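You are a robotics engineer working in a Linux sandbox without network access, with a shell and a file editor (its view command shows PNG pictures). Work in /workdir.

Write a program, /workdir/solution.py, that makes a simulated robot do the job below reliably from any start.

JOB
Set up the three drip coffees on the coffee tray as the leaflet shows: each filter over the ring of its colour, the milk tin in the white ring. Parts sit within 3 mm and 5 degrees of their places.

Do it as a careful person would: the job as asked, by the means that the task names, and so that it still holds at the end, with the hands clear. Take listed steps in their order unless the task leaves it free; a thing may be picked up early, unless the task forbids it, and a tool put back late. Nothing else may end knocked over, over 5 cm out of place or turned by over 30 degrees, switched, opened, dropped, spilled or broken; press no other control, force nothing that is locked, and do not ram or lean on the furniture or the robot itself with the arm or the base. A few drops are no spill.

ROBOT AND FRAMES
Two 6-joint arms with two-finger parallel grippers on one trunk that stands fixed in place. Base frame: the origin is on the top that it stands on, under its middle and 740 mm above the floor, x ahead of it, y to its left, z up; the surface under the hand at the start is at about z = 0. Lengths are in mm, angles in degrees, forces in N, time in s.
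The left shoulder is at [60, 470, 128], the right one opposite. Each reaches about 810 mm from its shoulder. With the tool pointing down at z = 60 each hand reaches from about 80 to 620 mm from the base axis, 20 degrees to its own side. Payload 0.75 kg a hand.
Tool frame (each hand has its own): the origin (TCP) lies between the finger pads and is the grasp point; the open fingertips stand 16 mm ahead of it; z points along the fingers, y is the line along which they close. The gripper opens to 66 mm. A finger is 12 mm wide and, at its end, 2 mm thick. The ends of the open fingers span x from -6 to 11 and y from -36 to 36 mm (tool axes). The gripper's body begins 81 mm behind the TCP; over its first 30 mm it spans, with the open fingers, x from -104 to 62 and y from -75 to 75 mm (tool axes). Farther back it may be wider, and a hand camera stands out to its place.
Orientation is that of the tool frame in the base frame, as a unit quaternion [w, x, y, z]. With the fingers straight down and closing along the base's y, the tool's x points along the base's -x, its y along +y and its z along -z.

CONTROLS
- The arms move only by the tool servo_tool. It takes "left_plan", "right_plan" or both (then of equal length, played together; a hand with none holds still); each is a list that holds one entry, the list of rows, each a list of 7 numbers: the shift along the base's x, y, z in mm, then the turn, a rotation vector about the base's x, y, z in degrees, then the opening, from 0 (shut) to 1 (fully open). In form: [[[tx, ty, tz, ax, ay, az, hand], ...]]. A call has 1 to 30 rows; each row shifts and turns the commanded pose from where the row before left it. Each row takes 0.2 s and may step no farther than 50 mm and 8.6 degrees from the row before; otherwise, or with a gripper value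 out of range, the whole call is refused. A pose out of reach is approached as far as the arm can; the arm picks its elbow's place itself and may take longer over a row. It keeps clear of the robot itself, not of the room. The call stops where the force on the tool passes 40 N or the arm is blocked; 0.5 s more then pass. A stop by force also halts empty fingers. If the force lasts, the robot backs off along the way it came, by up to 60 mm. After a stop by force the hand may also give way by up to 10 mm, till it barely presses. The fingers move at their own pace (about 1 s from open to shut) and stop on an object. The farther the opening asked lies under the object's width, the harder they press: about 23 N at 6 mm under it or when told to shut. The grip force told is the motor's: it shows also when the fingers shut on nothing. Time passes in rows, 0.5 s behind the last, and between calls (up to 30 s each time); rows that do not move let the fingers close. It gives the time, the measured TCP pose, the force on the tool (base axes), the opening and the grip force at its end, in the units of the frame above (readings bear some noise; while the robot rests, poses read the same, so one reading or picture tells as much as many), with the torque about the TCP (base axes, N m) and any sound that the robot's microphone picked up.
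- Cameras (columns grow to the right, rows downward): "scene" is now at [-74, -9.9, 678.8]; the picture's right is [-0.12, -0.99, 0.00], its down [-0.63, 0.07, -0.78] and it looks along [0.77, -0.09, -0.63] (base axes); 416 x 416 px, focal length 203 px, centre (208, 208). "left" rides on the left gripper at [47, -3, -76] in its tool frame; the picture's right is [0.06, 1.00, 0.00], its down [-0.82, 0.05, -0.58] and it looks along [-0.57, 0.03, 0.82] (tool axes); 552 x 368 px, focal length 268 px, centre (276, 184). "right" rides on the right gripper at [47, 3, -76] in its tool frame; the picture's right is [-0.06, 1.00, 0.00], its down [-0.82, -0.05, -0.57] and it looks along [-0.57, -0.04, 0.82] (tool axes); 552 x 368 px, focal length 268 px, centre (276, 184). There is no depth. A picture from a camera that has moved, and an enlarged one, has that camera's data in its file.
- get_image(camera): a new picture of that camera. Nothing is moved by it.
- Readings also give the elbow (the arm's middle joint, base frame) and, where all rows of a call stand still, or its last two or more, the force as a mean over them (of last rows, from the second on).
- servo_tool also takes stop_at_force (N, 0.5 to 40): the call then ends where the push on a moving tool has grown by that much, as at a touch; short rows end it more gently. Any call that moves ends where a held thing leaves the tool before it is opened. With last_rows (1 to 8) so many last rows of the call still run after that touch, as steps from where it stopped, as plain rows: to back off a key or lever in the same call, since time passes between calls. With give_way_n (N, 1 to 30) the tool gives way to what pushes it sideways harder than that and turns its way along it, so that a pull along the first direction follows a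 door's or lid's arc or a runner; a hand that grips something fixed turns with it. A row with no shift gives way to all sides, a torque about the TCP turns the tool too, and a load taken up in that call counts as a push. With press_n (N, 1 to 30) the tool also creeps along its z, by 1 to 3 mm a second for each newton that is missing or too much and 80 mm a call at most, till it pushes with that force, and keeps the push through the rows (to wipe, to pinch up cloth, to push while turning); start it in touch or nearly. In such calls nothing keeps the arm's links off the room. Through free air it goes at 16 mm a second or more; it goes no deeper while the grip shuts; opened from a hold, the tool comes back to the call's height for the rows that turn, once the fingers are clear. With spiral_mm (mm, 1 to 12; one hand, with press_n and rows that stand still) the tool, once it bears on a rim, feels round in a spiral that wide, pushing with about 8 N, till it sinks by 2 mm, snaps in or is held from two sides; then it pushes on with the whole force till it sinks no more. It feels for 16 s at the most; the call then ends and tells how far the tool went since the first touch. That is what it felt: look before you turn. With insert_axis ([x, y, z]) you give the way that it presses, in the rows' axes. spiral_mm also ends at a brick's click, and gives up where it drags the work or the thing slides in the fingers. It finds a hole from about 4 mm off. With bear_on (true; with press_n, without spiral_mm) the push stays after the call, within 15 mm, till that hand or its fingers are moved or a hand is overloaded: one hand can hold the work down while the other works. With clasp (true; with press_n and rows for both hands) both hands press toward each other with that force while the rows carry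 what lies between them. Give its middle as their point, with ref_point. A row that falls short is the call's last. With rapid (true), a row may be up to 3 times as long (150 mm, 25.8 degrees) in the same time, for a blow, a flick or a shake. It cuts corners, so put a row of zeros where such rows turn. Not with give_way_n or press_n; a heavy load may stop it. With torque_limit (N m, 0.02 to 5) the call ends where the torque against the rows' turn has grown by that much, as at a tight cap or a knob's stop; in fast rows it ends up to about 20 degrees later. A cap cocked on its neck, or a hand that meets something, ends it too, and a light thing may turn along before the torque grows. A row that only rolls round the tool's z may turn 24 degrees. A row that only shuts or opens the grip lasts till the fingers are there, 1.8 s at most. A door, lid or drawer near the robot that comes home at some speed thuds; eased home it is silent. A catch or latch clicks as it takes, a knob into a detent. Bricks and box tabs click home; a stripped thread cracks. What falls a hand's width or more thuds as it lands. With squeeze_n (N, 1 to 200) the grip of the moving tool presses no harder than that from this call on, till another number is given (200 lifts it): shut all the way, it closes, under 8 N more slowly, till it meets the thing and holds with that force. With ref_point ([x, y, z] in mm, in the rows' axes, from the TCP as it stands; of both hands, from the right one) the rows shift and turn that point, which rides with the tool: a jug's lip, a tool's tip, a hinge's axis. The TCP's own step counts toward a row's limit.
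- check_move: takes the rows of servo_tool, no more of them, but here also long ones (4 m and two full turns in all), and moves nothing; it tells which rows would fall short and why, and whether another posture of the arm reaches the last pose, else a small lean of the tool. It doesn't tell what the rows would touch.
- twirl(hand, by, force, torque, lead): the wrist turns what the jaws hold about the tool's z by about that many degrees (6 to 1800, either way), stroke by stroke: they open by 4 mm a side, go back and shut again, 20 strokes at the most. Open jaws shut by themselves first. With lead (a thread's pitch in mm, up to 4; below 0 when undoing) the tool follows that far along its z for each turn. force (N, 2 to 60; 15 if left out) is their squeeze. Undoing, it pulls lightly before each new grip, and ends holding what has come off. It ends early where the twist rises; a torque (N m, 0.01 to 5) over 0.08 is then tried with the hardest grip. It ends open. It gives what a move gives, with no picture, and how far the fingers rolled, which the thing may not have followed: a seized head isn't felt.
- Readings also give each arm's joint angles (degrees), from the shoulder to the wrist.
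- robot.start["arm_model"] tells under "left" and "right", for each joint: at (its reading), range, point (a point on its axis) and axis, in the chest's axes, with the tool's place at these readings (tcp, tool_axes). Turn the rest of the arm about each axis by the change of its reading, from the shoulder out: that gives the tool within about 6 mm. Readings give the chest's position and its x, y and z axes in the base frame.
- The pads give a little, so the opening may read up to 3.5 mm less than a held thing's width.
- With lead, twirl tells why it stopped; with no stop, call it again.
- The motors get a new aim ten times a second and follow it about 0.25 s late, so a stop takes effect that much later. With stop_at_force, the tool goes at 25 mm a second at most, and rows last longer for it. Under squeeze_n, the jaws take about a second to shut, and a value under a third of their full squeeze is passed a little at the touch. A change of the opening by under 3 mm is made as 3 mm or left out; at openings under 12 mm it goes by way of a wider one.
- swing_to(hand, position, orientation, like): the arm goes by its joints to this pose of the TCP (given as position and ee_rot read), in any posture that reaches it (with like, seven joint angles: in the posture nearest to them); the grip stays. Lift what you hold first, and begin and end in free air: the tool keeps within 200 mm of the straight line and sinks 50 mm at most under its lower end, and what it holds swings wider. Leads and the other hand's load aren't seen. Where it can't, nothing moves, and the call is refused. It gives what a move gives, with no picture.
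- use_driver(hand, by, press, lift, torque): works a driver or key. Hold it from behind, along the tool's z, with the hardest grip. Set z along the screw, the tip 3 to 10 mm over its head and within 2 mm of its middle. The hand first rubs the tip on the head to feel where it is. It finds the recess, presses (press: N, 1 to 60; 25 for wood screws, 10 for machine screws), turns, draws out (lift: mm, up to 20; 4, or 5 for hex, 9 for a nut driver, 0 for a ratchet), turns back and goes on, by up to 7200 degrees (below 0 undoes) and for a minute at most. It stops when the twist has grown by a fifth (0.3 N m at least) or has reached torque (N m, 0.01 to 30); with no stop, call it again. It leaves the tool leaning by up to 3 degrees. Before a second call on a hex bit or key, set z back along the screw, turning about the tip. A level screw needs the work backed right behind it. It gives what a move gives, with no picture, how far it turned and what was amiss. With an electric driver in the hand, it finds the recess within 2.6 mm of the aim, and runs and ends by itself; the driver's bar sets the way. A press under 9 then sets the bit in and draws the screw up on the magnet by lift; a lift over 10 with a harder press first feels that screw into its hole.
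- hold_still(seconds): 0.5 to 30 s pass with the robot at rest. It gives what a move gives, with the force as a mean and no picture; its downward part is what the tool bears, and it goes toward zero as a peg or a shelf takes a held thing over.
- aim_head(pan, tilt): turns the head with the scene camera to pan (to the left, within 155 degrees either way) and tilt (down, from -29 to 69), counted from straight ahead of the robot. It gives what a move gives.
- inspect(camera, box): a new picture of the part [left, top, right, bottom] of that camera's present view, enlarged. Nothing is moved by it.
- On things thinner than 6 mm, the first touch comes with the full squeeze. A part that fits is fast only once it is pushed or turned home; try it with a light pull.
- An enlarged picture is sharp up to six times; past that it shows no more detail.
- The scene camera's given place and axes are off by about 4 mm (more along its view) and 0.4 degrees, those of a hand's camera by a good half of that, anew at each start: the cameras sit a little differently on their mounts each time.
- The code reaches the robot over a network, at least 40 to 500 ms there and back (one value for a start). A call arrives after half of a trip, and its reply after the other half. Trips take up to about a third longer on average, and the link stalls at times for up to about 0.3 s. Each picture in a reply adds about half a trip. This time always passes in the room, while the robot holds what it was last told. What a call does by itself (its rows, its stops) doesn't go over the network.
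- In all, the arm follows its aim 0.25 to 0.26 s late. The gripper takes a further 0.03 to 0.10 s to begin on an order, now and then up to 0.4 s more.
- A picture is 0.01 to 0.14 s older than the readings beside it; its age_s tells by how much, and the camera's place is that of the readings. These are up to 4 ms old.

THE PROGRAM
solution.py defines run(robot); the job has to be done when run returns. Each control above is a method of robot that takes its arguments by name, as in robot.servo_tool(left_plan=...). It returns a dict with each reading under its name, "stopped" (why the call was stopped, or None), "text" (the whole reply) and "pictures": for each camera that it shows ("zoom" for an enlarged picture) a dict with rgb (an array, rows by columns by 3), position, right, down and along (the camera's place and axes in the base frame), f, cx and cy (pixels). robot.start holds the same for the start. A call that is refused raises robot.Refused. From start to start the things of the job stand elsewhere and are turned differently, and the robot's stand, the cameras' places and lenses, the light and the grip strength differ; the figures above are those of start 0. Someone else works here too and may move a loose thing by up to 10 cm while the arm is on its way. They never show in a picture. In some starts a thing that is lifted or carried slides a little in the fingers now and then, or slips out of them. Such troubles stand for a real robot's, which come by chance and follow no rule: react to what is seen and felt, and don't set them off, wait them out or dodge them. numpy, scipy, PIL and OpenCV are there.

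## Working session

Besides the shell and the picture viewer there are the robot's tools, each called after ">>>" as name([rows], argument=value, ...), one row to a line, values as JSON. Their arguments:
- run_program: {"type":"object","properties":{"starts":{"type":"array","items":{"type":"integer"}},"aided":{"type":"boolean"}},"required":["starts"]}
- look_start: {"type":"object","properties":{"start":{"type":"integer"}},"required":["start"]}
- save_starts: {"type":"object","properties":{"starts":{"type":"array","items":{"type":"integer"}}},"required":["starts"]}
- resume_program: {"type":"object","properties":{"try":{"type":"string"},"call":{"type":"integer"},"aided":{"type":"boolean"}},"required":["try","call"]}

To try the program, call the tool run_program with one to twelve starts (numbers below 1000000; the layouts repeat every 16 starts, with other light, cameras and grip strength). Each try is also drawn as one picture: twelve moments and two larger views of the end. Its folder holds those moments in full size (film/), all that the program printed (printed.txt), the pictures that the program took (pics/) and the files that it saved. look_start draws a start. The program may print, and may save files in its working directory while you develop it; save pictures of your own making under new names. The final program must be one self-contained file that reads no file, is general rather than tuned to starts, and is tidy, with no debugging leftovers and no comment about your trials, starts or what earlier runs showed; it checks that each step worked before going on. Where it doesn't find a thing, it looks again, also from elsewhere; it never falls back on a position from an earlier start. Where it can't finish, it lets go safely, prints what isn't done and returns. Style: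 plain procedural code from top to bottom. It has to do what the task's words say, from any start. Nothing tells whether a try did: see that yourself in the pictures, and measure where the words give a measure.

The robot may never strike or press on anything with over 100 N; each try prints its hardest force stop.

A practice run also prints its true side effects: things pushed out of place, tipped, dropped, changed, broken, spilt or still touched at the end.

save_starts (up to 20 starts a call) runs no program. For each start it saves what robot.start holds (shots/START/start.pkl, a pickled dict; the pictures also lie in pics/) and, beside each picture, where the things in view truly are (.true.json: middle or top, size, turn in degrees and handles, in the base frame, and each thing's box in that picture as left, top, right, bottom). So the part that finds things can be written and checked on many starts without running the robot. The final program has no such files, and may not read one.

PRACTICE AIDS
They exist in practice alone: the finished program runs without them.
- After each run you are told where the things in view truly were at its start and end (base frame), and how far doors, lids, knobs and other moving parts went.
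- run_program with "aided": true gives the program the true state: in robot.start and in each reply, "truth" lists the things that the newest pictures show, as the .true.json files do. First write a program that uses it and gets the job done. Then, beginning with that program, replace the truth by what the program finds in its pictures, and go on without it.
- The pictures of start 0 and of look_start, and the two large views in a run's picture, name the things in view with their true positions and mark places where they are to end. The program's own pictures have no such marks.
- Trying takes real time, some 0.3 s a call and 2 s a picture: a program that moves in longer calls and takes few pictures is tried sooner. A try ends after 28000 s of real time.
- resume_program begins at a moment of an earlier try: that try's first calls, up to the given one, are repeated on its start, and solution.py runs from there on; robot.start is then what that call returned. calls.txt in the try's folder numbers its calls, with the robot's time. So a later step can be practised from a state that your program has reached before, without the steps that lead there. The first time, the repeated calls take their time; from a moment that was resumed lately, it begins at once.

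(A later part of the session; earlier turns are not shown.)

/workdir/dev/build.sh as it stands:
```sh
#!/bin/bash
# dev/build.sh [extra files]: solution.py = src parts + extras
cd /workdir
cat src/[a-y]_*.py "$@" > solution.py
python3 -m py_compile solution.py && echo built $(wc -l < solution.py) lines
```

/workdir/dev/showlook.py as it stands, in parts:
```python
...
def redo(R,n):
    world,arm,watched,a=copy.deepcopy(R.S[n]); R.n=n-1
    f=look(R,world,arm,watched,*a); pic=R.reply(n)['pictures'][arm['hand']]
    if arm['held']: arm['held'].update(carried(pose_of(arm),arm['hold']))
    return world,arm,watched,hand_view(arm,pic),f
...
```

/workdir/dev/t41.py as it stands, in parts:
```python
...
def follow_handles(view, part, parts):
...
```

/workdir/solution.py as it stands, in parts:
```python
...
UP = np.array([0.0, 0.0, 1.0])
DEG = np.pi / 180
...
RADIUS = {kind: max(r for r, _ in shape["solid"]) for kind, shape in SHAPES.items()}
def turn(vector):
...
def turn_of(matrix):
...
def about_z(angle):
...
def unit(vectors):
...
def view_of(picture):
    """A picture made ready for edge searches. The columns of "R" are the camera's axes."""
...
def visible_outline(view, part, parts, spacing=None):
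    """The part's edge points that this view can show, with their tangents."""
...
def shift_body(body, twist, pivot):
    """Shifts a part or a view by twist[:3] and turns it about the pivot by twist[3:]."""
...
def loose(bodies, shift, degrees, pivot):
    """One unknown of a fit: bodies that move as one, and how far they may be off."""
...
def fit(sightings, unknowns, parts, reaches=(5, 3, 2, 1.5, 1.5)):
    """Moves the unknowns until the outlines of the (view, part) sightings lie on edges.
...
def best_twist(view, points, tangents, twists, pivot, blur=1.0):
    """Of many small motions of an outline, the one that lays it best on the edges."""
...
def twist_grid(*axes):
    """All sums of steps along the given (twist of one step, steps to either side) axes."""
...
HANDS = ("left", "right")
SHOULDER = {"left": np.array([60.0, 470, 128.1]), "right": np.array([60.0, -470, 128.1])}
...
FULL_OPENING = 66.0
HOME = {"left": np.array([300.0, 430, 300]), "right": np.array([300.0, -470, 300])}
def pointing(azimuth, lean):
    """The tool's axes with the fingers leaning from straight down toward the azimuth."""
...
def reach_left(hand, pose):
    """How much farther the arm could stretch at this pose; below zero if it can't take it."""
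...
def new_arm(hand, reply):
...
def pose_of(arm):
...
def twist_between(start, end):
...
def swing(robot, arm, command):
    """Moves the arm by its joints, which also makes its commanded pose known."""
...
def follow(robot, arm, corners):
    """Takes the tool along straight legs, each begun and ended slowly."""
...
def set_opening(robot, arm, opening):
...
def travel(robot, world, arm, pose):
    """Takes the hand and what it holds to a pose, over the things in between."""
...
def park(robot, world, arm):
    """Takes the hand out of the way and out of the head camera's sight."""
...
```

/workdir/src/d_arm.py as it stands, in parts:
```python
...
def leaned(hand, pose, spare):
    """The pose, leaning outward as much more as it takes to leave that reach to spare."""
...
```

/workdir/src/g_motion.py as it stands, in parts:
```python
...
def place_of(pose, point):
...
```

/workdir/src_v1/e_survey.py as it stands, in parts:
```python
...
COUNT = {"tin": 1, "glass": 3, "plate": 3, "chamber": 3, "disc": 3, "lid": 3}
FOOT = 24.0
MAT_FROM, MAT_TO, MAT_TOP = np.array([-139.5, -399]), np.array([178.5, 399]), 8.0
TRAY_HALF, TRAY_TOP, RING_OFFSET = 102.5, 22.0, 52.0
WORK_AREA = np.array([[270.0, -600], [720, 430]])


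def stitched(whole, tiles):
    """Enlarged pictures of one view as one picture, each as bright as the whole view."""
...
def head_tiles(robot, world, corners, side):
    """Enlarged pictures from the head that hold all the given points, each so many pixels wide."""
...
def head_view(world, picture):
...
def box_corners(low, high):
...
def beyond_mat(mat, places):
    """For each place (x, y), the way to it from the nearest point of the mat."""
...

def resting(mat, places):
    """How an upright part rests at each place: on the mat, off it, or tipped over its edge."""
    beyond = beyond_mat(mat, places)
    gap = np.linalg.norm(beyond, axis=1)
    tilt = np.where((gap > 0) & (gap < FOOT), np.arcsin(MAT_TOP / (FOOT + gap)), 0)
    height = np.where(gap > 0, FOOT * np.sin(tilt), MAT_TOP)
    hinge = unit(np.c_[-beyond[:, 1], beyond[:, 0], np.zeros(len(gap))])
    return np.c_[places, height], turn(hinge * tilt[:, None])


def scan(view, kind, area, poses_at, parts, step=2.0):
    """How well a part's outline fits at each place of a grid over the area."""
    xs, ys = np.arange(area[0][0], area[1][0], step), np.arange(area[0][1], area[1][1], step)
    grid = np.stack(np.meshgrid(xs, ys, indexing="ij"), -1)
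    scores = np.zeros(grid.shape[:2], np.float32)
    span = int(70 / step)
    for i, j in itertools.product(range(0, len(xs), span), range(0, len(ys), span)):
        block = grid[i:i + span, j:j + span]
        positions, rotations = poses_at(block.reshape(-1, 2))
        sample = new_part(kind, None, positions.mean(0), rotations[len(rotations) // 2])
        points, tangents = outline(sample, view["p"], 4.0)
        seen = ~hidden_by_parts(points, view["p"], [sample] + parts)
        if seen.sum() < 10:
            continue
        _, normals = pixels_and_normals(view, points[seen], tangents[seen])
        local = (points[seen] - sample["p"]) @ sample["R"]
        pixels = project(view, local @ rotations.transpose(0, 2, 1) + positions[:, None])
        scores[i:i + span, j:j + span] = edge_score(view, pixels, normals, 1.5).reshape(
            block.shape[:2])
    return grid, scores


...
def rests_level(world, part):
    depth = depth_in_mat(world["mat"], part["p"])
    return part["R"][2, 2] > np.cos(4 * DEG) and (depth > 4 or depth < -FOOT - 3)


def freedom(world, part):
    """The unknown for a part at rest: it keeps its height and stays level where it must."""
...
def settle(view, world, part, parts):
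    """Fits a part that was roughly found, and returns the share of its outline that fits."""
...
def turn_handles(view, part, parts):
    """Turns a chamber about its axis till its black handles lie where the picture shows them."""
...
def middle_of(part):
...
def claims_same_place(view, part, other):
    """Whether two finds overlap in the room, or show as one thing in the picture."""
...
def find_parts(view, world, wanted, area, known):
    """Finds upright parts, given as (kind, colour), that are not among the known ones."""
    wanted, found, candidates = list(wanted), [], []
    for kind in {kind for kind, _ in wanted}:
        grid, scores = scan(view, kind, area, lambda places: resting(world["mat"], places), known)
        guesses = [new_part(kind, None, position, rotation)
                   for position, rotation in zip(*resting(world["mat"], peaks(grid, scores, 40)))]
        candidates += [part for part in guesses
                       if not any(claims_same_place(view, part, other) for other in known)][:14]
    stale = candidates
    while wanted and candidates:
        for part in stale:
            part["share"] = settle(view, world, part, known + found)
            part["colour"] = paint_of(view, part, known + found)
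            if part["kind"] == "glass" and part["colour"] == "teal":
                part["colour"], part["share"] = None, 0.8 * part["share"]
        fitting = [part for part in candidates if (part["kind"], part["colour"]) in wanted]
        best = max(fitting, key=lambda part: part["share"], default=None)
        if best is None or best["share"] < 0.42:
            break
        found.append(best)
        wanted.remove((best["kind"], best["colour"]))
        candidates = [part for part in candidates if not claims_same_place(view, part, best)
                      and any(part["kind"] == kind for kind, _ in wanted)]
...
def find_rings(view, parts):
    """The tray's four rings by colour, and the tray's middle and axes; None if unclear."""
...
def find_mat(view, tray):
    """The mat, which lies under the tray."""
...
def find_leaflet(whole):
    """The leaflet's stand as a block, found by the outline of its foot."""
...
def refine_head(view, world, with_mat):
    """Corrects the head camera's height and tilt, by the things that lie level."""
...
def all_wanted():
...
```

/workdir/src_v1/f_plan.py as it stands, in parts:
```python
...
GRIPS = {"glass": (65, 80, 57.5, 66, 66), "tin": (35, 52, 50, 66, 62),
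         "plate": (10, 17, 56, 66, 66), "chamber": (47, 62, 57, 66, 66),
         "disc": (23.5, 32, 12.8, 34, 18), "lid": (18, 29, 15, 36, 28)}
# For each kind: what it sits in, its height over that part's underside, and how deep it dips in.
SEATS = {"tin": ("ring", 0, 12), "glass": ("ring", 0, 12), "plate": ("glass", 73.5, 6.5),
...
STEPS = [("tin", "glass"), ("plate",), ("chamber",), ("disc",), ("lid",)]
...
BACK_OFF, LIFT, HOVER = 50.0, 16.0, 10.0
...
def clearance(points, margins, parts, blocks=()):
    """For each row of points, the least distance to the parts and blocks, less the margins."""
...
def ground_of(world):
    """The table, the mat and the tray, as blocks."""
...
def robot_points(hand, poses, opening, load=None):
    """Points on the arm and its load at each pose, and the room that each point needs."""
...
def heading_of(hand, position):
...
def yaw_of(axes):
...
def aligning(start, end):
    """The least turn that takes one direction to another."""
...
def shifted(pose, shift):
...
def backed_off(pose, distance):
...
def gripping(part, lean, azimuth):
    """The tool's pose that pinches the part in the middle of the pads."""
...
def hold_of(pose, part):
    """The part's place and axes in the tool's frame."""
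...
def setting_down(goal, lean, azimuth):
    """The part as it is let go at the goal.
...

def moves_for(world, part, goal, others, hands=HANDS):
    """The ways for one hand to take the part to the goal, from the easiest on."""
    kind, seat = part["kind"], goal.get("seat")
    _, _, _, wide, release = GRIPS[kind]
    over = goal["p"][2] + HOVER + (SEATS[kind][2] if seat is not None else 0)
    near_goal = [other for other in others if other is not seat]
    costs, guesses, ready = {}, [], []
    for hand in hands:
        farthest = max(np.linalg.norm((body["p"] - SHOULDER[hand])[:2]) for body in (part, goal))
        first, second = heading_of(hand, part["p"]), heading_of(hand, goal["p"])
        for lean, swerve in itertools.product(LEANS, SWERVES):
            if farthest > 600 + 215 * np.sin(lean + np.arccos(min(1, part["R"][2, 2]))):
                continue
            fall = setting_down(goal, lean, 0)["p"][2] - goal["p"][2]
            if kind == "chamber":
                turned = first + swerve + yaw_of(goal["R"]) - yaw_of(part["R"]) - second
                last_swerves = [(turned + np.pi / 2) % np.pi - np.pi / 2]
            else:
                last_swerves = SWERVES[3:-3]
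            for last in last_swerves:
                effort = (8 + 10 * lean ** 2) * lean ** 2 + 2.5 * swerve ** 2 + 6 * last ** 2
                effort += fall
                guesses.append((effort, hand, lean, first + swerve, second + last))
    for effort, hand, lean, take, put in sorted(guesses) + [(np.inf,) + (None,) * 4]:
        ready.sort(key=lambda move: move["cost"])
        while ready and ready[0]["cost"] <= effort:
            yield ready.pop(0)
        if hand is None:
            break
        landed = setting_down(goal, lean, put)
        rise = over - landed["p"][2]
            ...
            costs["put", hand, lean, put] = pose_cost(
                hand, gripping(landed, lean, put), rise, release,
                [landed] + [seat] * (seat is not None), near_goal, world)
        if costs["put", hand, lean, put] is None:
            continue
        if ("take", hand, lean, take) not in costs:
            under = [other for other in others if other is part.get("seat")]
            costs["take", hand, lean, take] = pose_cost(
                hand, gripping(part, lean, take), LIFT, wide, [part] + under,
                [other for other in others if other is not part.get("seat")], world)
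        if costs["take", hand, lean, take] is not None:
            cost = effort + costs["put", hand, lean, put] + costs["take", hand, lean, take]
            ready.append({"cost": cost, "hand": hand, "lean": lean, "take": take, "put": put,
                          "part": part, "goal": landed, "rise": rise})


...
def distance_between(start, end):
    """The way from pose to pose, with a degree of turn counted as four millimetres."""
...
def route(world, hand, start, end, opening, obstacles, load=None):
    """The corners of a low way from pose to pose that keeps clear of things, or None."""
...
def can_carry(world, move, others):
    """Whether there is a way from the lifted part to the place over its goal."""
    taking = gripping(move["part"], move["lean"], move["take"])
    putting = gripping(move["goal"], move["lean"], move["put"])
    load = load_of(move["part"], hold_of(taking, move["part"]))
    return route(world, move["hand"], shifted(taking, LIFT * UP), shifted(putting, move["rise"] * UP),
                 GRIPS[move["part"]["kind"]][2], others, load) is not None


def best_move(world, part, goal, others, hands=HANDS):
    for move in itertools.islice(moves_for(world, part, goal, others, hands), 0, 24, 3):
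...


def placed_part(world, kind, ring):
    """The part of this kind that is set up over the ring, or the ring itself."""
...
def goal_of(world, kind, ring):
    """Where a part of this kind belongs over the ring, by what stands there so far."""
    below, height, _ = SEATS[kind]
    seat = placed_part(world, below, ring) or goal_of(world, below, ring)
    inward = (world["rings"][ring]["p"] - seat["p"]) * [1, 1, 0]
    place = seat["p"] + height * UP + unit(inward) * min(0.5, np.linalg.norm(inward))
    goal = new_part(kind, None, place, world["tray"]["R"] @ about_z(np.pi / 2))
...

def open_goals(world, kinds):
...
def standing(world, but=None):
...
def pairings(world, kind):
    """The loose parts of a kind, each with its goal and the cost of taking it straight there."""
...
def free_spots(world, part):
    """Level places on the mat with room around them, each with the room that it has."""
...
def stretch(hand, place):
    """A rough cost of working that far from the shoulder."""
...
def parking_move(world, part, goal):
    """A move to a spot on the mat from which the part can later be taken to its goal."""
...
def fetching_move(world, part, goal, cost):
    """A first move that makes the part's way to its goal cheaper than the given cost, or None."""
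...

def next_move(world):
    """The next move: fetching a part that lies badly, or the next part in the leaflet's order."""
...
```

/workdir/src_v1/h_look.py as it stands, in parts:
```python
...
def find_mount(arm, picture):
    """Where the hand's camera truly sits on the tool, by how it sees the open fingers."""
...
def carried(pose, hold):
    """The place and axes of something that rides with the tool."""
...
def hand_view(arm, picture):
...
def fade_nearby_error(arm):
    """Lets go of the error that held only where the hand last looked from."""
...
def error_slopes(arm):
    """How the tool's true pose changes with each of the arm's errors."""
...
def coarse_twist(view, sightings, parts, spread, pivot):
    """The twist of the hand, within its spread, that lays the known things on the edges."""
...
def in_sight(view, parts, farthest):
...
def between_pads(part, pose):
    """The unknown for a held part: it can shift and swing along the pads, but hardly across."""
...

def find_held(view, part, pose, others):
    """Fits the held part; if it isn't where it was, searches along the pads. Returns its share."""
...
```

```bash
cd /workdir; python3 - <<'E'
def sub(f,a,b):
    s=open(f).read(); assert a in s,(f,a); open(f,'w').write(s.replace(a,b))
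def cut(f,a,b,new):
    s=open(f).read(); i=s.index(a); j=s.index(b,i) if b else len(s); open(f,'w').write(s[:i]+new+s[j:])
f='src/h_look.py'
cut(f,'def find_held(',None,'''def follow_handles(view, part, others):
    """Turns a chamber about its axis, by up to 25 degrees, till its handles lie on their edges."""
    for degrees, count in ((1.5, 16), (0.4, 6)):
        points, tangents = visible_outline(view, part, others, 1.0)
        own = np.linalg.norm(((points - part["p"]) @ part["R"])[:, :2], axis=1) > 30
        if own.sum() < 15:
            return
        twists = twist_grid((np.r_[0, 0, 0, degrees * DEG * part["R"][:, 2]], count))
        twist, score = best_twist(view, points[own], tangents[own], twists, part["p"], 1.2)
        if score < 0.2:
            return
        shift_body(part, twist, part["p"])


def find_held(view, part, pose, others):
    """Fits the held part; if it isn't where it was, searches along the pads. Returns its share."""
    share, _ = fit([(view, part)], [between_pads(part, pose)], others)[0]
    pivot, (x, y, z) = pose[0] + 10 * pose[1][:, 2], pose[1].T
    twists = twist_grid((np.r_[x, 0, 0, 0], 10), (np.r_[z, 0, 0, 0], 12), (np.r_[0, 0, 0, 2 * DEG * y], 10))
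    before = dict(part)
    for swung, enough in ((0, 0.7), (35, 0.5), (-35, 0.5)):
        if share >= enough:
            break
        trial = dict(before)
        shift_body(trial, np.r_[0, 0, 0, swung * DEG * y], pivot)
        points, tangents = visible_outline(view, trial, others)
        if len(points) > 10:
            shift_body(trial, best_twist(view, points, tangents, twists, pivot, 2.0)[0], pivot)
        better, count = fit([(view, trial)], [between_pads(trial, pose)], others)[0]
        if better > share + 0.1 and count > 30:
            part.update(p=trial["p"], R=trial["R"])
            share = better
    if part["kind"] == "chamber":
        follow_handles(view, part, others)
    return share


def find_again(view, part, others):
    """Searches a finger's width around a part's place, also for it tipped. Returns its share."""
    trial = dict(part)
    pixel = np.linalg.norm(middle_of(part) - view["p"]) / view["f"]
    for shift, degrees in ((3.0, 5.0), (1.0, 2.0)):
        points, tangents = visible_outline(view, trial, others)
        if len(points) < 20:
            return 0
        steps, pivot = np.diag([shift] * 3 + [degrees * DEG] * 3), points.mean(0)
        twists = twist_grid(*zip(steps, (4, 4, 3, 3, 3)))
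        blur = max(1.0, round(0.6 * shift / pixel))
        shift_body(trial, best_twist(view, points, tangents, twists, pivot, blur)[0], pivot)
    share, _ = fit([(view, trial)], [loose([trial], 3, 3, pivot)], others, (3, 2, 1.5, 1.5))[0]
    if share > max(0.5, part.get("share", 0) + 0.1):
        part.update(p=trial["p"], R=trial["R"], share=share)
    return part.get("share", 0)


def look(robot, world, arm, watched=None, shift=1.0, degrees=0.2):
    """Takes a picture with the hand and learns from it where the hand truly is.

    The held part and the watched one are fitted too, the latter as far as the shift and
    the degrees allow. Both get "share", the share of their outline that was found, and
    the view that is returned gets that share for all that stands in sight. What should
    show but doesn't is marked as doubted.
    """
    fade_nearby_error(arm)
    picture = robot.get_image(camera=arm["hand"])["pictures"][arm["hand"]]
    view, pose, held = hand_view(arm, picture), pose_of(arm), arm["held"]
    riders = [view]
    if held:
        held.update(carried(pose, arm["hold"]))
        held["share"] = find_held(view, held, pose, standing(world, held))
        arm["hold"] = hold_of(pose, held)
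        riders.append(held)
    if watched:
        watched["share"] = 0
    parts = in_sight(view, standing(world, held), 650)
    if not parts:
        return dict(view, share=0)
    marks = [dict(part) for part in parts]
    slopes = error_slopes(arm)
    spread = slopes @ arm["spread"] @ slopes.T
    hand = {"bodies": riders, "pivot": pose[0], "prior": np.linalg.inv(spread)}
    sightings = [(view, mark) for mark in marks]
    hand["twist"] = coarse_twist(view, sightings, marks + riders[1:], spread, pose[0])
    for body in riders:
        shift_body(body, hand["twist"], pose[0])
    unknowns = [loose([mark], shift, degrees, mark["p"]) if part is watched
                else loose([mark], [0.5, 0.5, 0.3], 0.2, mark["p"]) for part, mark in zip(parts, marks)]
    support = fit(sightings, [hand] + unknowns, marks + riders[1:], (7, 5, 3, 2, 1.5, 1.5))
    found = sum(share * count for share, count in support) / (sum(count for _, count in support) + 20)
    if found > 0.3:
        gain = arm["spread"] @ slopes.T @ hand["prior"]
        arm["errors"] += gain @ hand["twist"]
        arm["spread"] -= gain @ (spread - hand["spread"]) @ gain.T
        for part, mark, (share, count) in zip(parts, marks, support):
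            if part is watched:
                part["share"] = share
                if share > 0.35:
                    part.update(p=mark["p"], R=mark["R"])
            elif share < 0.2 and count > 45:
                part["doubted"] = True
    if held:
        held.update(carried(pose_of(arm), arm["hold"]))
    return dict(view, share=found, **carried(pose_of(arm), arm["mount"]))


def check_place(robot, world, arm, part, shift, degrees):
    """Looks at a part at rest and corrects its place. Returns whether it was found."""
    view = look(robot, world, arm, part, shift, degrees)
    if part["share"] < 0.6:
        find_again(view, part, standing(world, part))
    if part["kind"] == "chamber" and part["share"] > 0.4:
        if not part.get("handles"):
            turn_handles(view, part, standing(world, part))
        follow_handles(view, part, standing(world, part))
    return part["share"] > 0.4


def overlooking(hand, place, distance, height, swerve=0):
    """A pose from which the hand's camera has the place in sight, so far out from the shoulder."""
    heading = heading_of(hand, place)
    position = SHOULDER[hand] * [1, 1, 0] + about_z(heading) @ [distance, 0, height]
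    return leaned(hand, (position, pointing(heading + swerve * DEG, max(0, distance - 400) / 4 * DEG)), 20)


def get_bearings(robot, world, arm):
    """Finds the camera's mount, then the arm's errors from two high views of the tray.

    Returns whether the hand made out the things on the table.
    """
    hand, tray = arm["hand"], world["tray"]["p"]
    own_side = tray + 0.45 * (SHOULDER[hand] - tray) * [0, 1, 0]
    best, good = -1, 0
    for place, distance, height, swerve in ((own_side, 400, 210, 0), (tray, 480, 215, 8),
                                            (tray, 440, 240, -8), (own_side, 450, 180, 0)):
        if not travel(robot, world, arm, overlooking(hand, place, distance, height, swerve)):
            continue
        if best < 0.8:
            share, mount = find_mount(arm, robot.get_image(camera=hand)["pictures"][hand])
            if share > best:
                best, arm["mount"] = share, mount
        good += look(robot, world, arm)["share"] > 0.3
        if good == 2:
            break
    return good > 0


''')

f='src/f_plan.py'
cut(f,'# For each kind: what it sits in','STEPS =','''# For each kind: what it sits in, its height over that part's underside, how deep it dips
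# in, and how far from that part's middle it may be aimed.
SEATS = {"tin": ("ring", 0, 12, 0), "glass": ("ring", 0, 12, 0), "plate": ("glass", 73.5, 6.5, 1.5),
         "chamber": ("plate", 8.5, 8.5, 0.9), "disc": ("chamber", 22, 40, 0.5),
         "lid": ("chamber", 56, 6, 0.7)}
''')
sub(f,'below, height, _ = SEATS[kind]','below, height, _, play = SEATS[kind]')
sub(f,'min(0.5, np.linalg.norm(inward))','min(play, np.linalg.norm(inward))')
sub(f,'def moves_for(','''def depth_of(part):
    """How deep a part dips into what it sits in."""
    return SEATS[part["kind"]][2] if part.get("seat") else 0


def likeness(move, hand, lean, take):
    """One for the same grip as in that move, falling to zero for a quite different one."""
    apart = np.hypot(lean - move["lean"], (take - move["take"]) / 2)
    return (hand == move["hand"]) * np.exp(-(apart / (12 * DEG)) ** 2)


def moves_for(''')
sub(f,'HOVER + (SEATS[kind][2] if seat is not None else 0)','HOVER + depth_of(goal)')
sub(f,'                effort += fall\n','''                effort += fall + 8 * sum(likeness(move, hand, lean, first + swerve)
                                         for move in part.get("failed", []))
''')
sub(f,'gripping(part, lean, take), LIFT, wide','gripping(part, lean, take), LIFT + depth_of(part), wide')
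cut(f,'    return route(world, move["hand"], shifted(taking','def best_move','''    return route(world, move["hand"], shifted(taking, (LIFT + depth_of(move["part"])) * UP),
                 shifted(putting, move["rise"] * UP), GRIPS[move["part"]["kind"]][2], others, load) is not None


''')
cut(f,'def next_move(',None,'''def clearing_move(world, part):
    """A move that takes one of the part's neighbours to a roomy spot farther from it."""
    neighbours = sorted((other for other in world["parts"] if other is not part and not other.get("ring")),
                        key=lambda other: np.linalg.norm(other["p"] - part["p"]))
    for other in neighbours[:3]:
        apart = np.linalg.norm(other["p"] - part["p"])
        spots = sorted((pair for pair in free_spots(world, other)
                        if np.linalg.norm(pair[0] - part["p"]) > apart + 50),
                       key=lambda pair: np.linalg.norm(pair[0] - other["p"]) / 40 - min(pair[1], 35) / 4)
        for spot, _ in spots[:12:4] if apart < 160 else []:
            stop = dict(other, p=spot, R=about_z(yaw_of(other["R"])), seat=None, ring=None)
            if move := best_move(world, other, stop, standing(world, other)):
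                return move
    return None


def next_move(world):
    """The next move: setting a part right, fetching one that lies badly, or the leaflet's next part."""
    for part in world["parts"]:
        if part.pop("again", False):
            goal = goal_of(world, part["kind"], part["ring"])
            if move := best_move(world, part, goal, standing(world, part)):
                return move
    kinds = next((kinds for kinds in STEPS if open_goals(world, kinds)), None)
    if kinds is None:
        return None
    pairs = [pair for step in STEPS for kind in step for pair in pairings(world, kind)]
    for part, goal, _ in pairs:
        if part["p"][2] > TRAY_TOP - 5 and (move := parking_move(world, part, goal)):
            return move
    for part, goal, cost in pairs:
        if "weighed" not in part["costs"]:
            if move := fetching_move(world, part, goal, cost):
                return move
            part["costs"]["weighed"] = True
    due = [(part, goal) for part, goal, _ in pairs if part["kind"] in kinds]
    for part, goal in due:
        if move := best_move(world, part, goal, standing(world, part)):
            return move
    for part, goal in due:
        if move := fetching_move(world, part, goal, np.inf) or clearing_move(world, part):
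            return move
    return None


''')
E
cat > src/i_track.py <<'E'
# ---------------------------------------------------------------- keeping track of the table

def survey(robot, world, area):
    """With both hands parked, an enlarged view of an area of the table."""
    for arm in world["arms"].values():
        park(robot, world, arm)
    whole = robot.get_image(camera="scene")["pictures"]["scene"]
    world.setdefault("head", view_of(whole))
    corners = box_corners([*area[0], 0], [*area[1], 100])
    return head_view(world, stitched(whole, head_tiles(robot, world, corners, 70)))


def first_survey(robot, world):
    """Finds the tray, the mat, the leaflet and the parts. Returns whether the tray was found."""
    for pan, tilt in ((-6, 50), (0, 44), (-12, 56)):
        robot.aim_head(pan=pan, tilt=tilt)
        world.pop("head", None)
        view = survey(robot, world, WORK_AREA)
        if found := find_rings(view, []):
            break
    else:
        return False
    world["rings"], world["tray"] = found
    world["mat"] = find_mat(view, world["tray"])
    refine_head(view, world, False)
    world["mat"] = find_mat(view, world["tray"])
    world["parts"] = find_parts(view, world, all_wanted(), WORK_AREA, standing(world))
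    refine_head(view, world, False)
    world["mat"] = find_mat(view, world["tray"])
    refine_head(view, world, True)
    world["leaflet"], world["ground"] = find_leaflet(world["head"]), ground_of(world)
    return True


def missing_parts(world):
    wanted = all_wanted()
    for part in world["parts"]:
        wanted.remove((part["kind"], part["colour"]))
    return wanted


def forget(world, part):
    """Strikes off a part that isn't where it was thought to be, and what sat on it."""
    world["parts"] = [other for other in world["parts"] if other is not part]
    world["lost"].append(part)
    for other in world["parts"]:
        if other.get("seat") is part:
            forget(world, other)


def follow_tray(view, world):
    """Finds the tray anew if it has been moved, and with it what stands on it."""
    rings = [dict(ring) for ring in world["rings"].values()]
    placed = [part for part in world["parts"] if part.get("ring")]
    support = fit([(view, ring) for ring in rings], [loose(rings, 0.3, 0.1, world["tray"]["p"])],
                  world["parts"], (2, 1.5))
    if sum((share - 0.25) * count for share, count in support) > 0:
        return
    found = find_rings(view, [])
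    if found and np.linalg.norm(found[1]["p"] - world["tray"]["p"]) > 3:
        old, new = ([rings[colour]["p"] for colour in ("white", "red")] for rings in (world["rings"], found[0]))
        twist = np.r_[found[1]["p"] - world["tray"]["p"], turn_of(aligning(unit(old[0] - old[1]), unit(new[0] - new[1])))]
        for body in placed + list(world["rings"].values()) + [world["tray"]]:
            shift_body(body, twist, world["tray"]["p"])
        world["ground"] = ground_of(world)


def search_by_hand(robot, world):
    """Looks for the missing parts with the hands: where they were last, then all over the mat."""
    mat = world["mat"]
    places = [part["p"] for part in world["lost"][::-1] if (part["kind"], part["colour"]) in missing_parts(world)]
    places = places[:2] + [mat["p"] + mat["R"] @ [x, y, 0] for x, y in (
        (150, 100), (110, 330), (-110, 300), (150, -100), (110, -330), (-110, -300))]
    for place in places:
        if not missing_parts(world):
            return
        arm = world["arms"][min(HANDS, key=lambda hand: np.linalg.norm(place - SHOULDER[hand]))]
        distance = np.clip(np.linalg.norm((place - SHOULDER[arm["hand"]])[:2]) - 110 + place[2] / 2, 230, 580)
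        arm["opening"] = FULL_OPENING
        pose = overlooking(arm["hand"], place, distance, 235)
        if not (make_ready(robot, world, arm) and travel(robot, world, arm, pose)):
            continue
        view = look(robot, world, arm)
        area = np.array([place[:2] - 150, place[:2] + 150])
        world["parts"] += find_parts(view, world, missing_parts(world), area, standing(world))
        for part in world["lost"][::-1]:
            if ((part["kind"], part["colour"]) in missing_parts(world) and part.get("ring")
                    and placed_part(world, part["kind"], part["ring"]) is None
                    and placed_part(world, SEATS[part["kind"]][0], part["ring"]) is part["seat"]):
                part["share"] = 0
                if find_again(view, part, standing(world)) > 0.65:
                    world["parts"].append(part)
                    judge_seat(world, part)


def resurvey(robot, world):
    """Looks over the table again, and finds anew the parts that aren't where they were."""
    view = survey(robot, world, WIDER_AREA)
    follow_tray(view, world)
    covered = [part.get("seat") for part in world["parts"]]
    for part in world["parts"]:
        part["costs"] = {}
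        if part["kind"] in ("glass", "plate") and any(part is seat for seat in covered):
            continue
        trial = dict(part)
        share, count = fit([(view, trial)], [freedom(world, trial)], standing(world, part))[0]
        if share < (0.2 if part.get("ring") else 0.35) if count > 25 else part.get("doubted") and not part.get("ring"):
            forget(world, part)
        elif not part.get("ring") and share > 0.5 and np.linalg.norm(trial["p"] - part["p"]) > 3:
            part.update(p=trial["p"], R=trial["R"])
    for part in standing(world):
        part.pop("doubted", None)
    world["parts"] += find_parts(view, world, missing_parts(world), WIDER_AREA, standing(world))
    search_by_hand(robot, world)


def make_ready(robot, world, arm):
    """Gets the other hand out of the way. Returns whether this one knows where it is."""
    for other in world["arms"].values():
        if other is not arm:
            park(robot, world, other)
    arm["ready"] = arm.get("ready") or get_bearings(robot, world, arm)
    return arm["ready"]


def judge_seat(world, part):
    """Notes how a part over its ring is amiss, if it is, and whether to set it once more."""
    goal = goal_of(world, part["kind"], part["ring"])
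    off = np.linalg.norm((part["p"] - world["rings"][part["ring"]]["p"])[:2])
    mendable = np.linalg.norm((part["p"] - goal["p"])[:2]) > 1 and part["kind"] != "disc"
    turned = 0
    if part["kind"] == "chamber":
        turned = abs((yaw_of(part["R"]) - yaw_of(goal["R"]) + np.pi / 2) % np.pi - np.pi / 2)
    seated = abs(part["p"][2] - goal["p"][2]) < 2 and part["R"][2, 2] > np.cos(4 * DEG)
    if seated:
        part.update(p=np.r_[part["p"][:2], goal["p"][2]], R=about_z(yaw_of(part["R"])))
    part["fault"] = ("doesn't sit level" if not seated else "is off its place" if off > 3
                     else "is turned" if turned > 5 * DEG else None)
    part["settings"] = part.get("settings", 0) + 1
    part["again"] = (part["settings"] < (5 if part["fault"] else 3)
                     and (not seated or turned > 3 * DEG or off > 2 and mendable))


E
cat > src/j_job.py <<'E'
# ---------------------------------------------------------------- taking and setting down

PINCH = np.array([0, 0, 10.0])
# A part is let go this far over its seat, so that it isn't dragged along it.
FALL = 2.8


def release(robot, arm, opening):
    """Opens the fingers and draws them back along their length."""
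    arm["held"] = None
    set_opening(robot, arm, opening)
    follow(robot, arm, [backed_off(pose_of(arm), BACK_OFF)])


def check_hold(robot, world, arm, seat=None):
    """Looks how the part sits in the fingers. Returns what went wrong, or None."""
    view = look(robot, world, arm, seat, 0.7)
    if arm["held"]["share"] < 0.35:
        return "it can't be made out in the fingers"
    return "its seat can't be made out" if seat and view["share"] < 0.3 else None


def still_holds(arm):
    return arm["width"] > GRIPS[arm["held"]["kind"]][2] - 7


def take(robot, world, arm, move):
    """Grips and lifts the part. Returns what went wrong, or None."""
    part = move["part"]
    low, _, width, wide, _ = GRIPS[part["kind"]]
    arm["opening"] = wide
    planned = gripping(part, move["lean"], move["take"])
    if not travel(robot, world, arm, backed_off(planned, BACK_OFF)):
        return "the hand didn't get to it"
    if not check_place(robot, world, arm, part, 1.0, 0.3 if part["R"][2, 2] > np.cos(DEG) else 3.0):
        forget(world, part)
        return "it isn't where it was"
    pose = gripping(part, move["lean"], move["take"])
    if distance_between(planned, pose) > 20 or any(other.get("doubted") for other in standing(world)):
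        return "things have moved"
    pose = leaned(arm["hand"], pose, 3)
    if not (follow(robot, arm, [backed_off(pose, 16)]) and ease_to(robot, arm, pose, PINCH, pose[1][:, 2], 1.3)):
        release(robot, arm, wide)
        return "the fingers didn't get round it"
    set_opening(robot, arm, 0)
    if abs(arm["width"] + 1 - width) > 4.5:
        release(robot, arm, wide)
        forget(world, part)
        return "the fingers didn't close on it"
    pose = pose_of(arm)
    pinched = part["p"] + part["R"][:, 2] * low
    part["p"] = part["p"] - pose[1][:, 1] * ((pinched - pose[0]) @ pose[1][:, 1])
    arm["held"], arm["hold"] = part, hold_of(pose, part)
    lifted = shifted(pose, (LIFT + depth_of(part)) * UP)
    part.update(seat=None, ring=None, costs={})
    if not (follow(robot, arm, [lifted]) and still_holds(arm)):
        return "it didn't come up with the hand"
    return check_hold(robot, world, arm)


def present_goal(world, move):
    """The move's goal by the latest knowledge of its seat."""
    goal = move["goal"]
    if goal.get("ring") is None:
        return goal
    return setting_down(goal_of(world, goal["kind"], goal["ring"]), move["lean"], move["put"])


def putting(world, arm, move):
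    """The tool's pose that brings the part, as it is held, to its goal; None if there is none."""
    hand, (place, held_axes), goal = arm["hand"], arm["hold"], present_goal(world, move)
    seat = goal.get("seat")
    others = [part for part in standing(world, arm["held"]) if part is not seat]
    for swerve in (0,) if goal["kind"] == "chamber" and seat else (0, 10, -10, 20, -20):
        axes = gripping(goal, move["lean"], move["put"] + swerve * DEG)[1]
        axes = aligning(axes @ held_axes[:, 2], goal["R"][:, 2]) @ axes
        if goal["kind"] == "chamber" and seat:
            off = yaw_of(goal["R"]) - yaw_of(axes @ held_axes)
            axes = about_z((off + np.pi / 2) % np.pi - np.pi / 2) @ axes
        level = axes
        for _ in range(3):
            axes = leaned(hand, (goal["p"] - axes @ place, axes), 3)[1]
        if np.linalg.norm(turn_of(axes @ level.T)) > 2.5 * DEG:
            continue
        for higher in range(25 if goal["kind"] == "disc" and seat else 4):
            pose = goal["p"] - axes @ place + higher * UP, axes
            points, margins = robot_points(hand, [pose, backed_off(pose, 20)], GRIPS[goal["kind"]][4])
            if (clearance(points, margins, others, [world["leaflet"]]).min() > -2 and reach_left(hand, pose) > 0
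                    and clearance(points, margins, [seat] if seat else [], world["ground"]).min() > -1):
                return pose
    return None


def put(robot, world, arm, move, anyhow=False):
    """Carries the held part to its goal and lowers it. Returns what went wrong, or None."""
    hand, goal = arm["hand"], move["goal"]
    seat = goal.get("seat")
    watched = seat if seat and seat["kind"] != "ring" else None
    for _ in range(3):
        if (pose := putting(world, arm, move)) is None:
            return "it has shifted too far in the fingers"
        rim = goal["p"][2] + move["rise"] - HOVER
        gate = max(0, rim - place_of(pose, arm["hold"][0])[2])
        over = leaned(hand, shifted(pose, (gate + HOVER) * UP), 5)
        if not (travel(robot, world, arm, over, anyhow) and still_holds(arm)):
            return "it didn't get to its place"
        for stop_at_height, tolerance in ((gate + 5, 1.2), (FALL, 0.7), (FALL, 0.9)) if seat else ((1.5, 3),):
            if (trouble := check_hold(robot, world, arm, watched)) and not anyhow:
                return trouble
            if (pose := putting(world, arm, move)) is None:
                return "it has shifted too far in the fingers"
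            arrived = ease_to(robot, arm, shifted(pose, stop_at_height * UP), arm["hold"][0], -UP, tolerance,
                              gate - stop_at_height)
            if not still_holds(arm):
                return "it slipped out"
            if not arrived:
                break
        if arrived or anyhow:
            return None
        follow(robot, arm, [over])
    return "it doesn't go into its seat"


def let_go(robot, world, arm, move):
    """Opens the fingers, backs off, and looks whether the part stands where it should."""
    part, goal = arm["held"], move["goal"]
    part.update(carried(pose_of(arm), arm["hold"]))
    release(robot, arm, GRIPS[part["kind"]][4])
    if goal.get("ring"):
        height = goal_of(world, part["kind"], goal["ring"])["p"][2]
    else:
        height = resting(world, part["p"][None, :2])[0][0, 2]
    part.update(p=np.r_[part["p"][:2], height], R=about_z(yaw_of(part["R"])),
                seat=goal.get("seat"), ring=goal.get("ring"))
    if not check_place(robot, world, arm, part, [2, 2, 1], [1.5, 1.5, 3]):
        forget(world, part)
        return "it isn't where it was let go"
    if goal.get("ring"):
        judge_seat(world, part)
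    elif rests_level(world, part):
        part.update(p=np.r_[part["p"][:2], height], R=about_z(yaw_of(part["R"])))
    return None


def set_aside(robot, world, arm, move):
    """After trouble, sets down what the hand holds on a free spot nearby."""
    part, hand = arm["held"], arm["hand"]
    here = pose_of(arm)[0]
    spots = sorted(free_spots(world, part), key=lambda pair: np.linalg.norm((pair[0] - here)[:2]) / 50
                   + max(0, 30 - pair[1]) / 4 + stretch(hand, pair[0]))
    for spot, _ in spots[::2]:
        if not still_holds(arm):
            break
        azimuth = heading_of(hand, spot)
        stop = setting_down(dict(part, p=spot, R=np.eye(3), seat=None, ring=None), move["lean"], azimuth)
        aside = dict(move, goal=stop, put=azimuth, rise=HOVER)
        if putting(world, arm, aside) is not None and put(robot, world, arm, aside, anyhow=True) is None:
            let_go(robot, world, arm, aside)
            return
    lose(robot, world, arm, move)


def lose(robot, world, arm, move):
    """Takes the hand away from a part that has left it, and notes where that part may be."""
    part, goal = arm["held"], move["goal"]
    part.update(carried(pose_of(arm), arm["hold"]))
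    if goal.get("ring") and np.linalg.norm((part["p"] - goal["p"])[:2]) < 20:
        part.update({key: goal_of(world, part["kind"], goal["ring"])[key] for key in ("p", "seat", "ring")})
    forget(world, part)
    release(robot, arm, arm["width"] + 6 if still_holds(arm) else GRIPS[part["kind"]][4])


def do_move(robot, world, move):
    """Takes a part and sets it down. Returns what went wrong, or None."""
    arm, part = world["arms"][move["hand"]], move["part"]
    if not make_ready(robot, world, arm):
        return "the hand's camera doesn't make out the table"
    trouble = take(robot, world, arm, move) or put(robot, world, arm, move)
    if trouble is None:
        return let_go(robot, world, arm, move)
    if arm["held"] and not still_holds(arm):
        lose(robot, world, arm, move)
        return "it slipped out"
    part.setdefault("failed", []).append(move)
    if arm["held"]:
        set_aside(robot, world, arm, move)
    return trouble


# ---------------------------------------------------------------- the job

MOST_MOVES, MOST_TROUBLES = 70, 14


def name_of(kind, colour):
    return f"{colour} {kind}" if colour else kind


def set_up(robot, world):
    """Moves part after part. It ends when a fresh look shows nothing more that can be done."""
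    search_by_hand(robot, world)
    troubles, just_looked = 0, False
    for _ in range(MOST_MOVES):
        move = next_move(world)
        if move is None and just_looked or troubles == MOST_TROUBLES:
            return
        trouble = do_move(robot, world, move) if move else None
        if trouble:
            print(f"The {name_of(move['part']['kind'], move['part']['colour'])}: {trouble}.")
            troubles += 1
        just_looked = move is None
        if trouble or move is None or any(part.get("doubted") for part in standing(world)):
            resurvey(robot, world)


def report(world):
    faults = [f"there is no {goal['kind']} at the {goal['ring']} ring" for goal in open_goals(world, COUNT)]
    faults += [f"the {part['kind']} at the {part['ring']} ring {part['fault']}"
               for part in world["parts"] if part.get("ring") and part["fault"]]
    print("Not done: " + "; ".join(faults) + "." if faults else "The three coffees and the tin are set up.")


def run(robot):
    world = {"arms": {hand: new_arm(hand, robot.start) for hand in HANDS}, "parts": [], "lost": []}
    rows = [[[0, 0, 20, 0, 0, 0, 1]] * 2]
    robot.servo_tool(left_plan=rows, right_plan=rows)
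    for hand, arm in world["arms"].items():
        swing(robot, arm, (HOME[hand], pointing(0, 0)))
    if not first_survey(robot, world):
        print("Not done: the coffee tray wasn't found, and nothing was moved.")
        return
    set_up(robot, world)
    for arm in world["arms"].values():
        park(robot, world, arm)
    report(world)
E
rm src/i_job.py
python3 - <<'E'
def sub(f,a,b):
    s=open(f).read(); assert a in s,(f,a); open(f,'w').write(s.replace(a,b))
def cut(f,a,b,new):
    s=open(f).read(); i=s.index(a); j=s.index(b,i) if b else len(s); open(f,'w').write(s[:i]+new+s[j:])
f='/workdir/src/e_survey.py'
sub(f,'WORK_AREA = np.array([[270.0, -600], [720, 430]])\n','WORK_AREA = np.array([[270.0, -600], [720, 430]])\nWIDER_AREA = np.array([[190.0, -640], [790, 520]])\n')
cut(f,'def resting(','def scan(','''def on_tray(world, places):
    """For each place (x, y), whether it is on the tray, and whether a foot there is on a ring."""
    local = np.abs((places - world["tray"]["p"][:2]) @ world["tray"]["R"][:2, :2])
    from_ring = np.linalg.norm(local - RING_OFFSET, axis=1)
    on = local.max(1) < TRAY_HALF
    return on, on & (from_ring > 4) & (from_ring < RADIUS["ring"] + FOOT)


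def resting(world, places):
    """How an upright part rests at each place: on the tray, the mat, its edge or the table."""
    beyond = beyond_mat(world["mat"], places)
    gap = np.linalg.norm(beyond, axis=1)
    tilt = np.where((gap > 0) & (gap < FOOT), np.arcsin(MAT_TOP / (FOOT + gap)), 0)
    on, on_ring = on_tray(world, places)
    height = np.where(on, TRAY_TOP + 8 * on_ring, np.where(gap > 0, FOOT * np.sin(tilt), MAT_TOP))
    hinge = unit(np.c_[-beyond[:, 1], beyond[:, 0], np.zeros(len(gap))])
    return np.c_[places, height], turn(hinge * tilt[:, None])


''')
sub(f,'''    return part["R"][2, 2] > np.cos(4 * DEG) and (depth > 4 or depth < -FOOT - 3)''','''    on_ring = on_tray(world, part["p"][None, :2])[1][0]
    return part["R"][2, 2] > np.cos(4 * DEG) and (depth > 4 or depth < -FOOT - 3) and not on_ring''')
sub(f,'resting(world["mat"], places)','resting(world, places)')
sub(f,'resting(world["mat"], peaks','resting(world, peaks')
sub(f,'''            part["share"] = settle(view, world, part, known + found)
''','''            part["share"] = settle(view, world, part, known + found)
            part["share"] -= 0.1 * sum(other["kind"] == part["kind"] and claims_same_place(view, part, other)
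                                       for other in world["lost"])
''')
E
cat > dev/x_log.py <<'E'


# ======== dev logging
import pickle as _pk, time as _tm, traceback as _tb, copy as _cp
_LOG=[]; _SNAP={}; _TXT=[]; _S={'n':0,'truth':[], 't0':_tm.process_time()}
np.set_printoptions(precision=1,suppress=True,linewidth=200)
def note(*a):
    _TXT.append('%3d '%_S['n']+' '.join(str(x) for x in a))
def _strip(r): return dict(r,pictures={k:{a:b for a,b in p.items() if a!='rgb'} for k,p in r.get('pictures',{}).items()})
class _Rec:
    def __init__(s,robot):
        s.r=robot; s.start=robot.start; s.Refused=robot.Refused; _LOG.append(('start',{},_strip(robot.start)))
    def __getattr__(s,name):
        f=getattr(s.r,name)
        def g(**kw):
            _S['n']+=1
            r=f(**kw); _LOG.append((name,kw,_strip(r)))
            if r.get('stopped'): note('STOPPED',name,r['stopped'])
            if 'time' in r: _S['time']=r['time']
            for k in r:
                if 'sound' in k or 'hear' in k: note('SOUND',r[k])
            return r
        return g
def _nm(p): return p['kind']+':'+str(p['colour'] or '')
def _light(world): return {k:v for k,v in world.items() if k!='head'}
_o={k:globals()[k] for k in 'look do_move run ease_to resurvey follow judge_seat find_again forget set_aside search_by_hand find_parts putting'.split()}
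def look(robot,world,arm,watched=None,*a,**k):
    _SNAP[_S['n']+1]=_cp.deepcopy((_light(world),arm,watched,a))
    p0=pose_of(arm); h0=arm.get('hold'); w0=None if watched is None else dict(watched)
    v=_o['look'](robot,world,arm,watched,*a,**k); d=twist_between(p0,pose_of(arm)); t='   look f%.2f d%s %s'%(v['share'],d[:3],d[3:]/DEG)
    if arm['held']: d=twist_between(h0,arm['hold']); t+=' held %.2f %s %s w%.1f'%(arm['held']['share'],d[:3],d[3:]/DEG,arm['width'])
    if watched is not None: d=twist_between((w0['p'],w0['R']),(watched['p'],watched['R'])); t+=' %s %.2f %s %s'%(watched['kind'],watched.get('share',0),d[:3],d[3:]/DEG)
    note(t)
    for p in standing(world):
        if p.get('doubted'): note('DOUBT',_nm(p),p['p'])
    return v
def find_again(view,part,others):
    w0=dict(part); r=_o['find_again'](view,part,others); d=twist_between((w0['p'],w0['R']),(part['p'],part['R'])); note('AGAIN',_nm(part),'%.2f>%.2f'%(w0.get('share',0),r),d[:3],d[3:]/DEG); return r
def ease_to(robot,arm,pose,point,way,tol,gate=0.0):
    n=_S['n']; r=_o['ease_to'](robot,arm,pose,point,way,tol,gate); note('   ease' if r else 'EASE FAILED',_S['n']-n,place_of(pose_of(arm),point)-place_of(pose,point),'tilt %.1f'%(np.linalg.norm(turn_of(pose_of(arm)[1]@pose[1].T))/DEG)); return r
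def forget(world,part): note('FORGET',_nm(part),part['p']); _o['forget'](world,part)
def set_aside(*a): note('ASIDE'); _o['set_aside'](*a)
def search_by_hand(robot,world):
    if missing_parts(world): note('HANDSEARCH',missing_parts(world))
    _o['search_by_hand'](robot,world)
def find_parts(view,world,wanted,*a,**k):
    r=_o['find_parts'](view,world,wanted,*a,**k)
    if len(wanted)>8: note('FOUND',len(r),'least %.2f'%min(p['share'] for p in r))
    elif wanted: note('FOUND',[(_nm(p),p['p'].round().tolist(),p['R'][:,2].round(2).tolist(),round(p['share'],2)) for p in r])
    return r
def resurvey(robot,world,*a,**k):
    _SNAP['r%d'%(_S['n']+1)]=_cp.deepcopy(_light(world)); note('RESURVEY'); r=_o['resurvey'](robot,world,*a,**k)
    if missing_parts(world): note('MISSING',missing_parts(world))
    return r
def judge_seat(world,p):
    z=p['p'][2]; tilt=np.arccos(min(1,p['R'][2,2]))/DEG; _o['judge_seat'](world,p)
    note('REDO off' if p['again'] else '   ok off',(p['p']-world['rings'][p['ring']]['p'])[:2].round(1),'dz %.1f tilt %.1f'%(z-goal_of(world,p['kind'],p['ring'])['p'][2],tilt),'yaw %.1f'%((yaw_of(p['R'])-yaw_of(world['tray']['R']))/DEG%180-90) if p['kind']=='chamber' else '',p['fault'] or '')
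def do_move(robot,world,m):
    _S['world']=world; p,g,h=m['part'],m['goal'],m['hand']
    note('MOVE t%.0f'%_S.get('time',0),_nm(p),p['p'].round(),'->',g.get('ring') or g['p'].round(),h,'lean %.0f take %.0f put %.0f cost %.0f'%(m['lean']/DEG,(m['take']-heading_of(h,p['p']))/DEG,(m['put']-heading_of(h,g['p']))/DEG,m['cost']))
    t=_o['do_move'](robot,world,m)
    if t: note('TROUBLE',t)
    return t
def run(robot):
    try: _o['run'](_Rec(robot))
    except Exception: note('CRASH',_tb.format_exc()); print(_tb.format_exc()[-600:])
    note('END cpu %.0f'%(_tm.process_time()-_S['t0']))
    if type(robot).__name__!='Replay':
        open('notes.txt','w').write('\n'.join(_TXT)+'\n'); _pk.dump((_LOG,_SNAP,{k:v for k,v in _S.get('world',{}).get('head',{}).items() if k in('p','R','f','centre')}),open('log.pkl','wb'))
E
sed -i "s/f=look(R,world,arm,watched,\*a);/f=look(R,world,arm,watched,*a)['share'];/" dev/showlook.py
dev/build.sh dev/x_log.py; python3 -m pyflakes solution.py 2>&1 | head
```

```text
built 2164 lines
python3.13: No module named pyflakes
```

```bash
cd /workdir; python3 - <<'E'
def sub(f,a,b):
    s=open(f).read(); assert a in s,(f,a); open(f,'w').write(s.replace(a,b))
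sub('src/j_job.py','((gate + 5, 1.2), (FALL, 0.7), (FALL, 0.9))','((FALL, 0.7), (FALL, 0.9))')
E
dev/build.sh dev/x_log.py; cat > dev/names.py <<'E'
# crude undefined-name / unused check for solution.py
import ast,builtins,sys,symtable
src=open('/workdir/solution.py').read(); top=symtable.symtable(src,'s','exec')
defined={s.get_name() for s in top.get_symbols() if s.is_assigned() or s.is_imported() or s.is_namespace()}
used=set()
def walk(t):
    for s in t.get_symbols():
        if s.is_referenced() and (s.is_global() or t is top):
            used.add(s.get_name())
            if s.get_name() not in defined and not hasattr(builtins,s.get_name()): print('undefined',s.get_name(),'in',t.get_name())
        if t is not top and t.get_type()=='function' and s.is_local() and not s.is_referenced() and not s.get_name().startswith(('_','.')) and not any(s.get_name() in [x.get_name() for x in c.get_symbols()] for c in t.get_children()): print('unused local',s.get_name(),'in',t.get_name())
    for c in t.get_children(): walk(c)
walk(top); print('unused',sorted(defined-used))
E
python3 dev/names.py
```

```text
built 2164 lines
unused local hub in pieces_of
unused local parts in fit
unused local masses in gravity_torques
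unused local ys in skin_of
unused local pose in gripper_blocks
unused local margin in gripper_blocks
unused local hue in tints_of
unused local saturation in tints_of
unused local apart in tints_of
unused local knob in turn_handles
unused local world in ground_of
unused local twist in poses_between
unused local world in open_goals
unused local but in standing
unused local goal in foreseen
unused local pose in error_slopes
unused local parts in coarse_twist
unused local count in coarse_twist
unused local shift in look
unused local degrees in look
unused local rings in genexpr
unused local mat in search_by_hand
unused ['cross_matrix', 'distance_map', 'run', 'solid_map']
```

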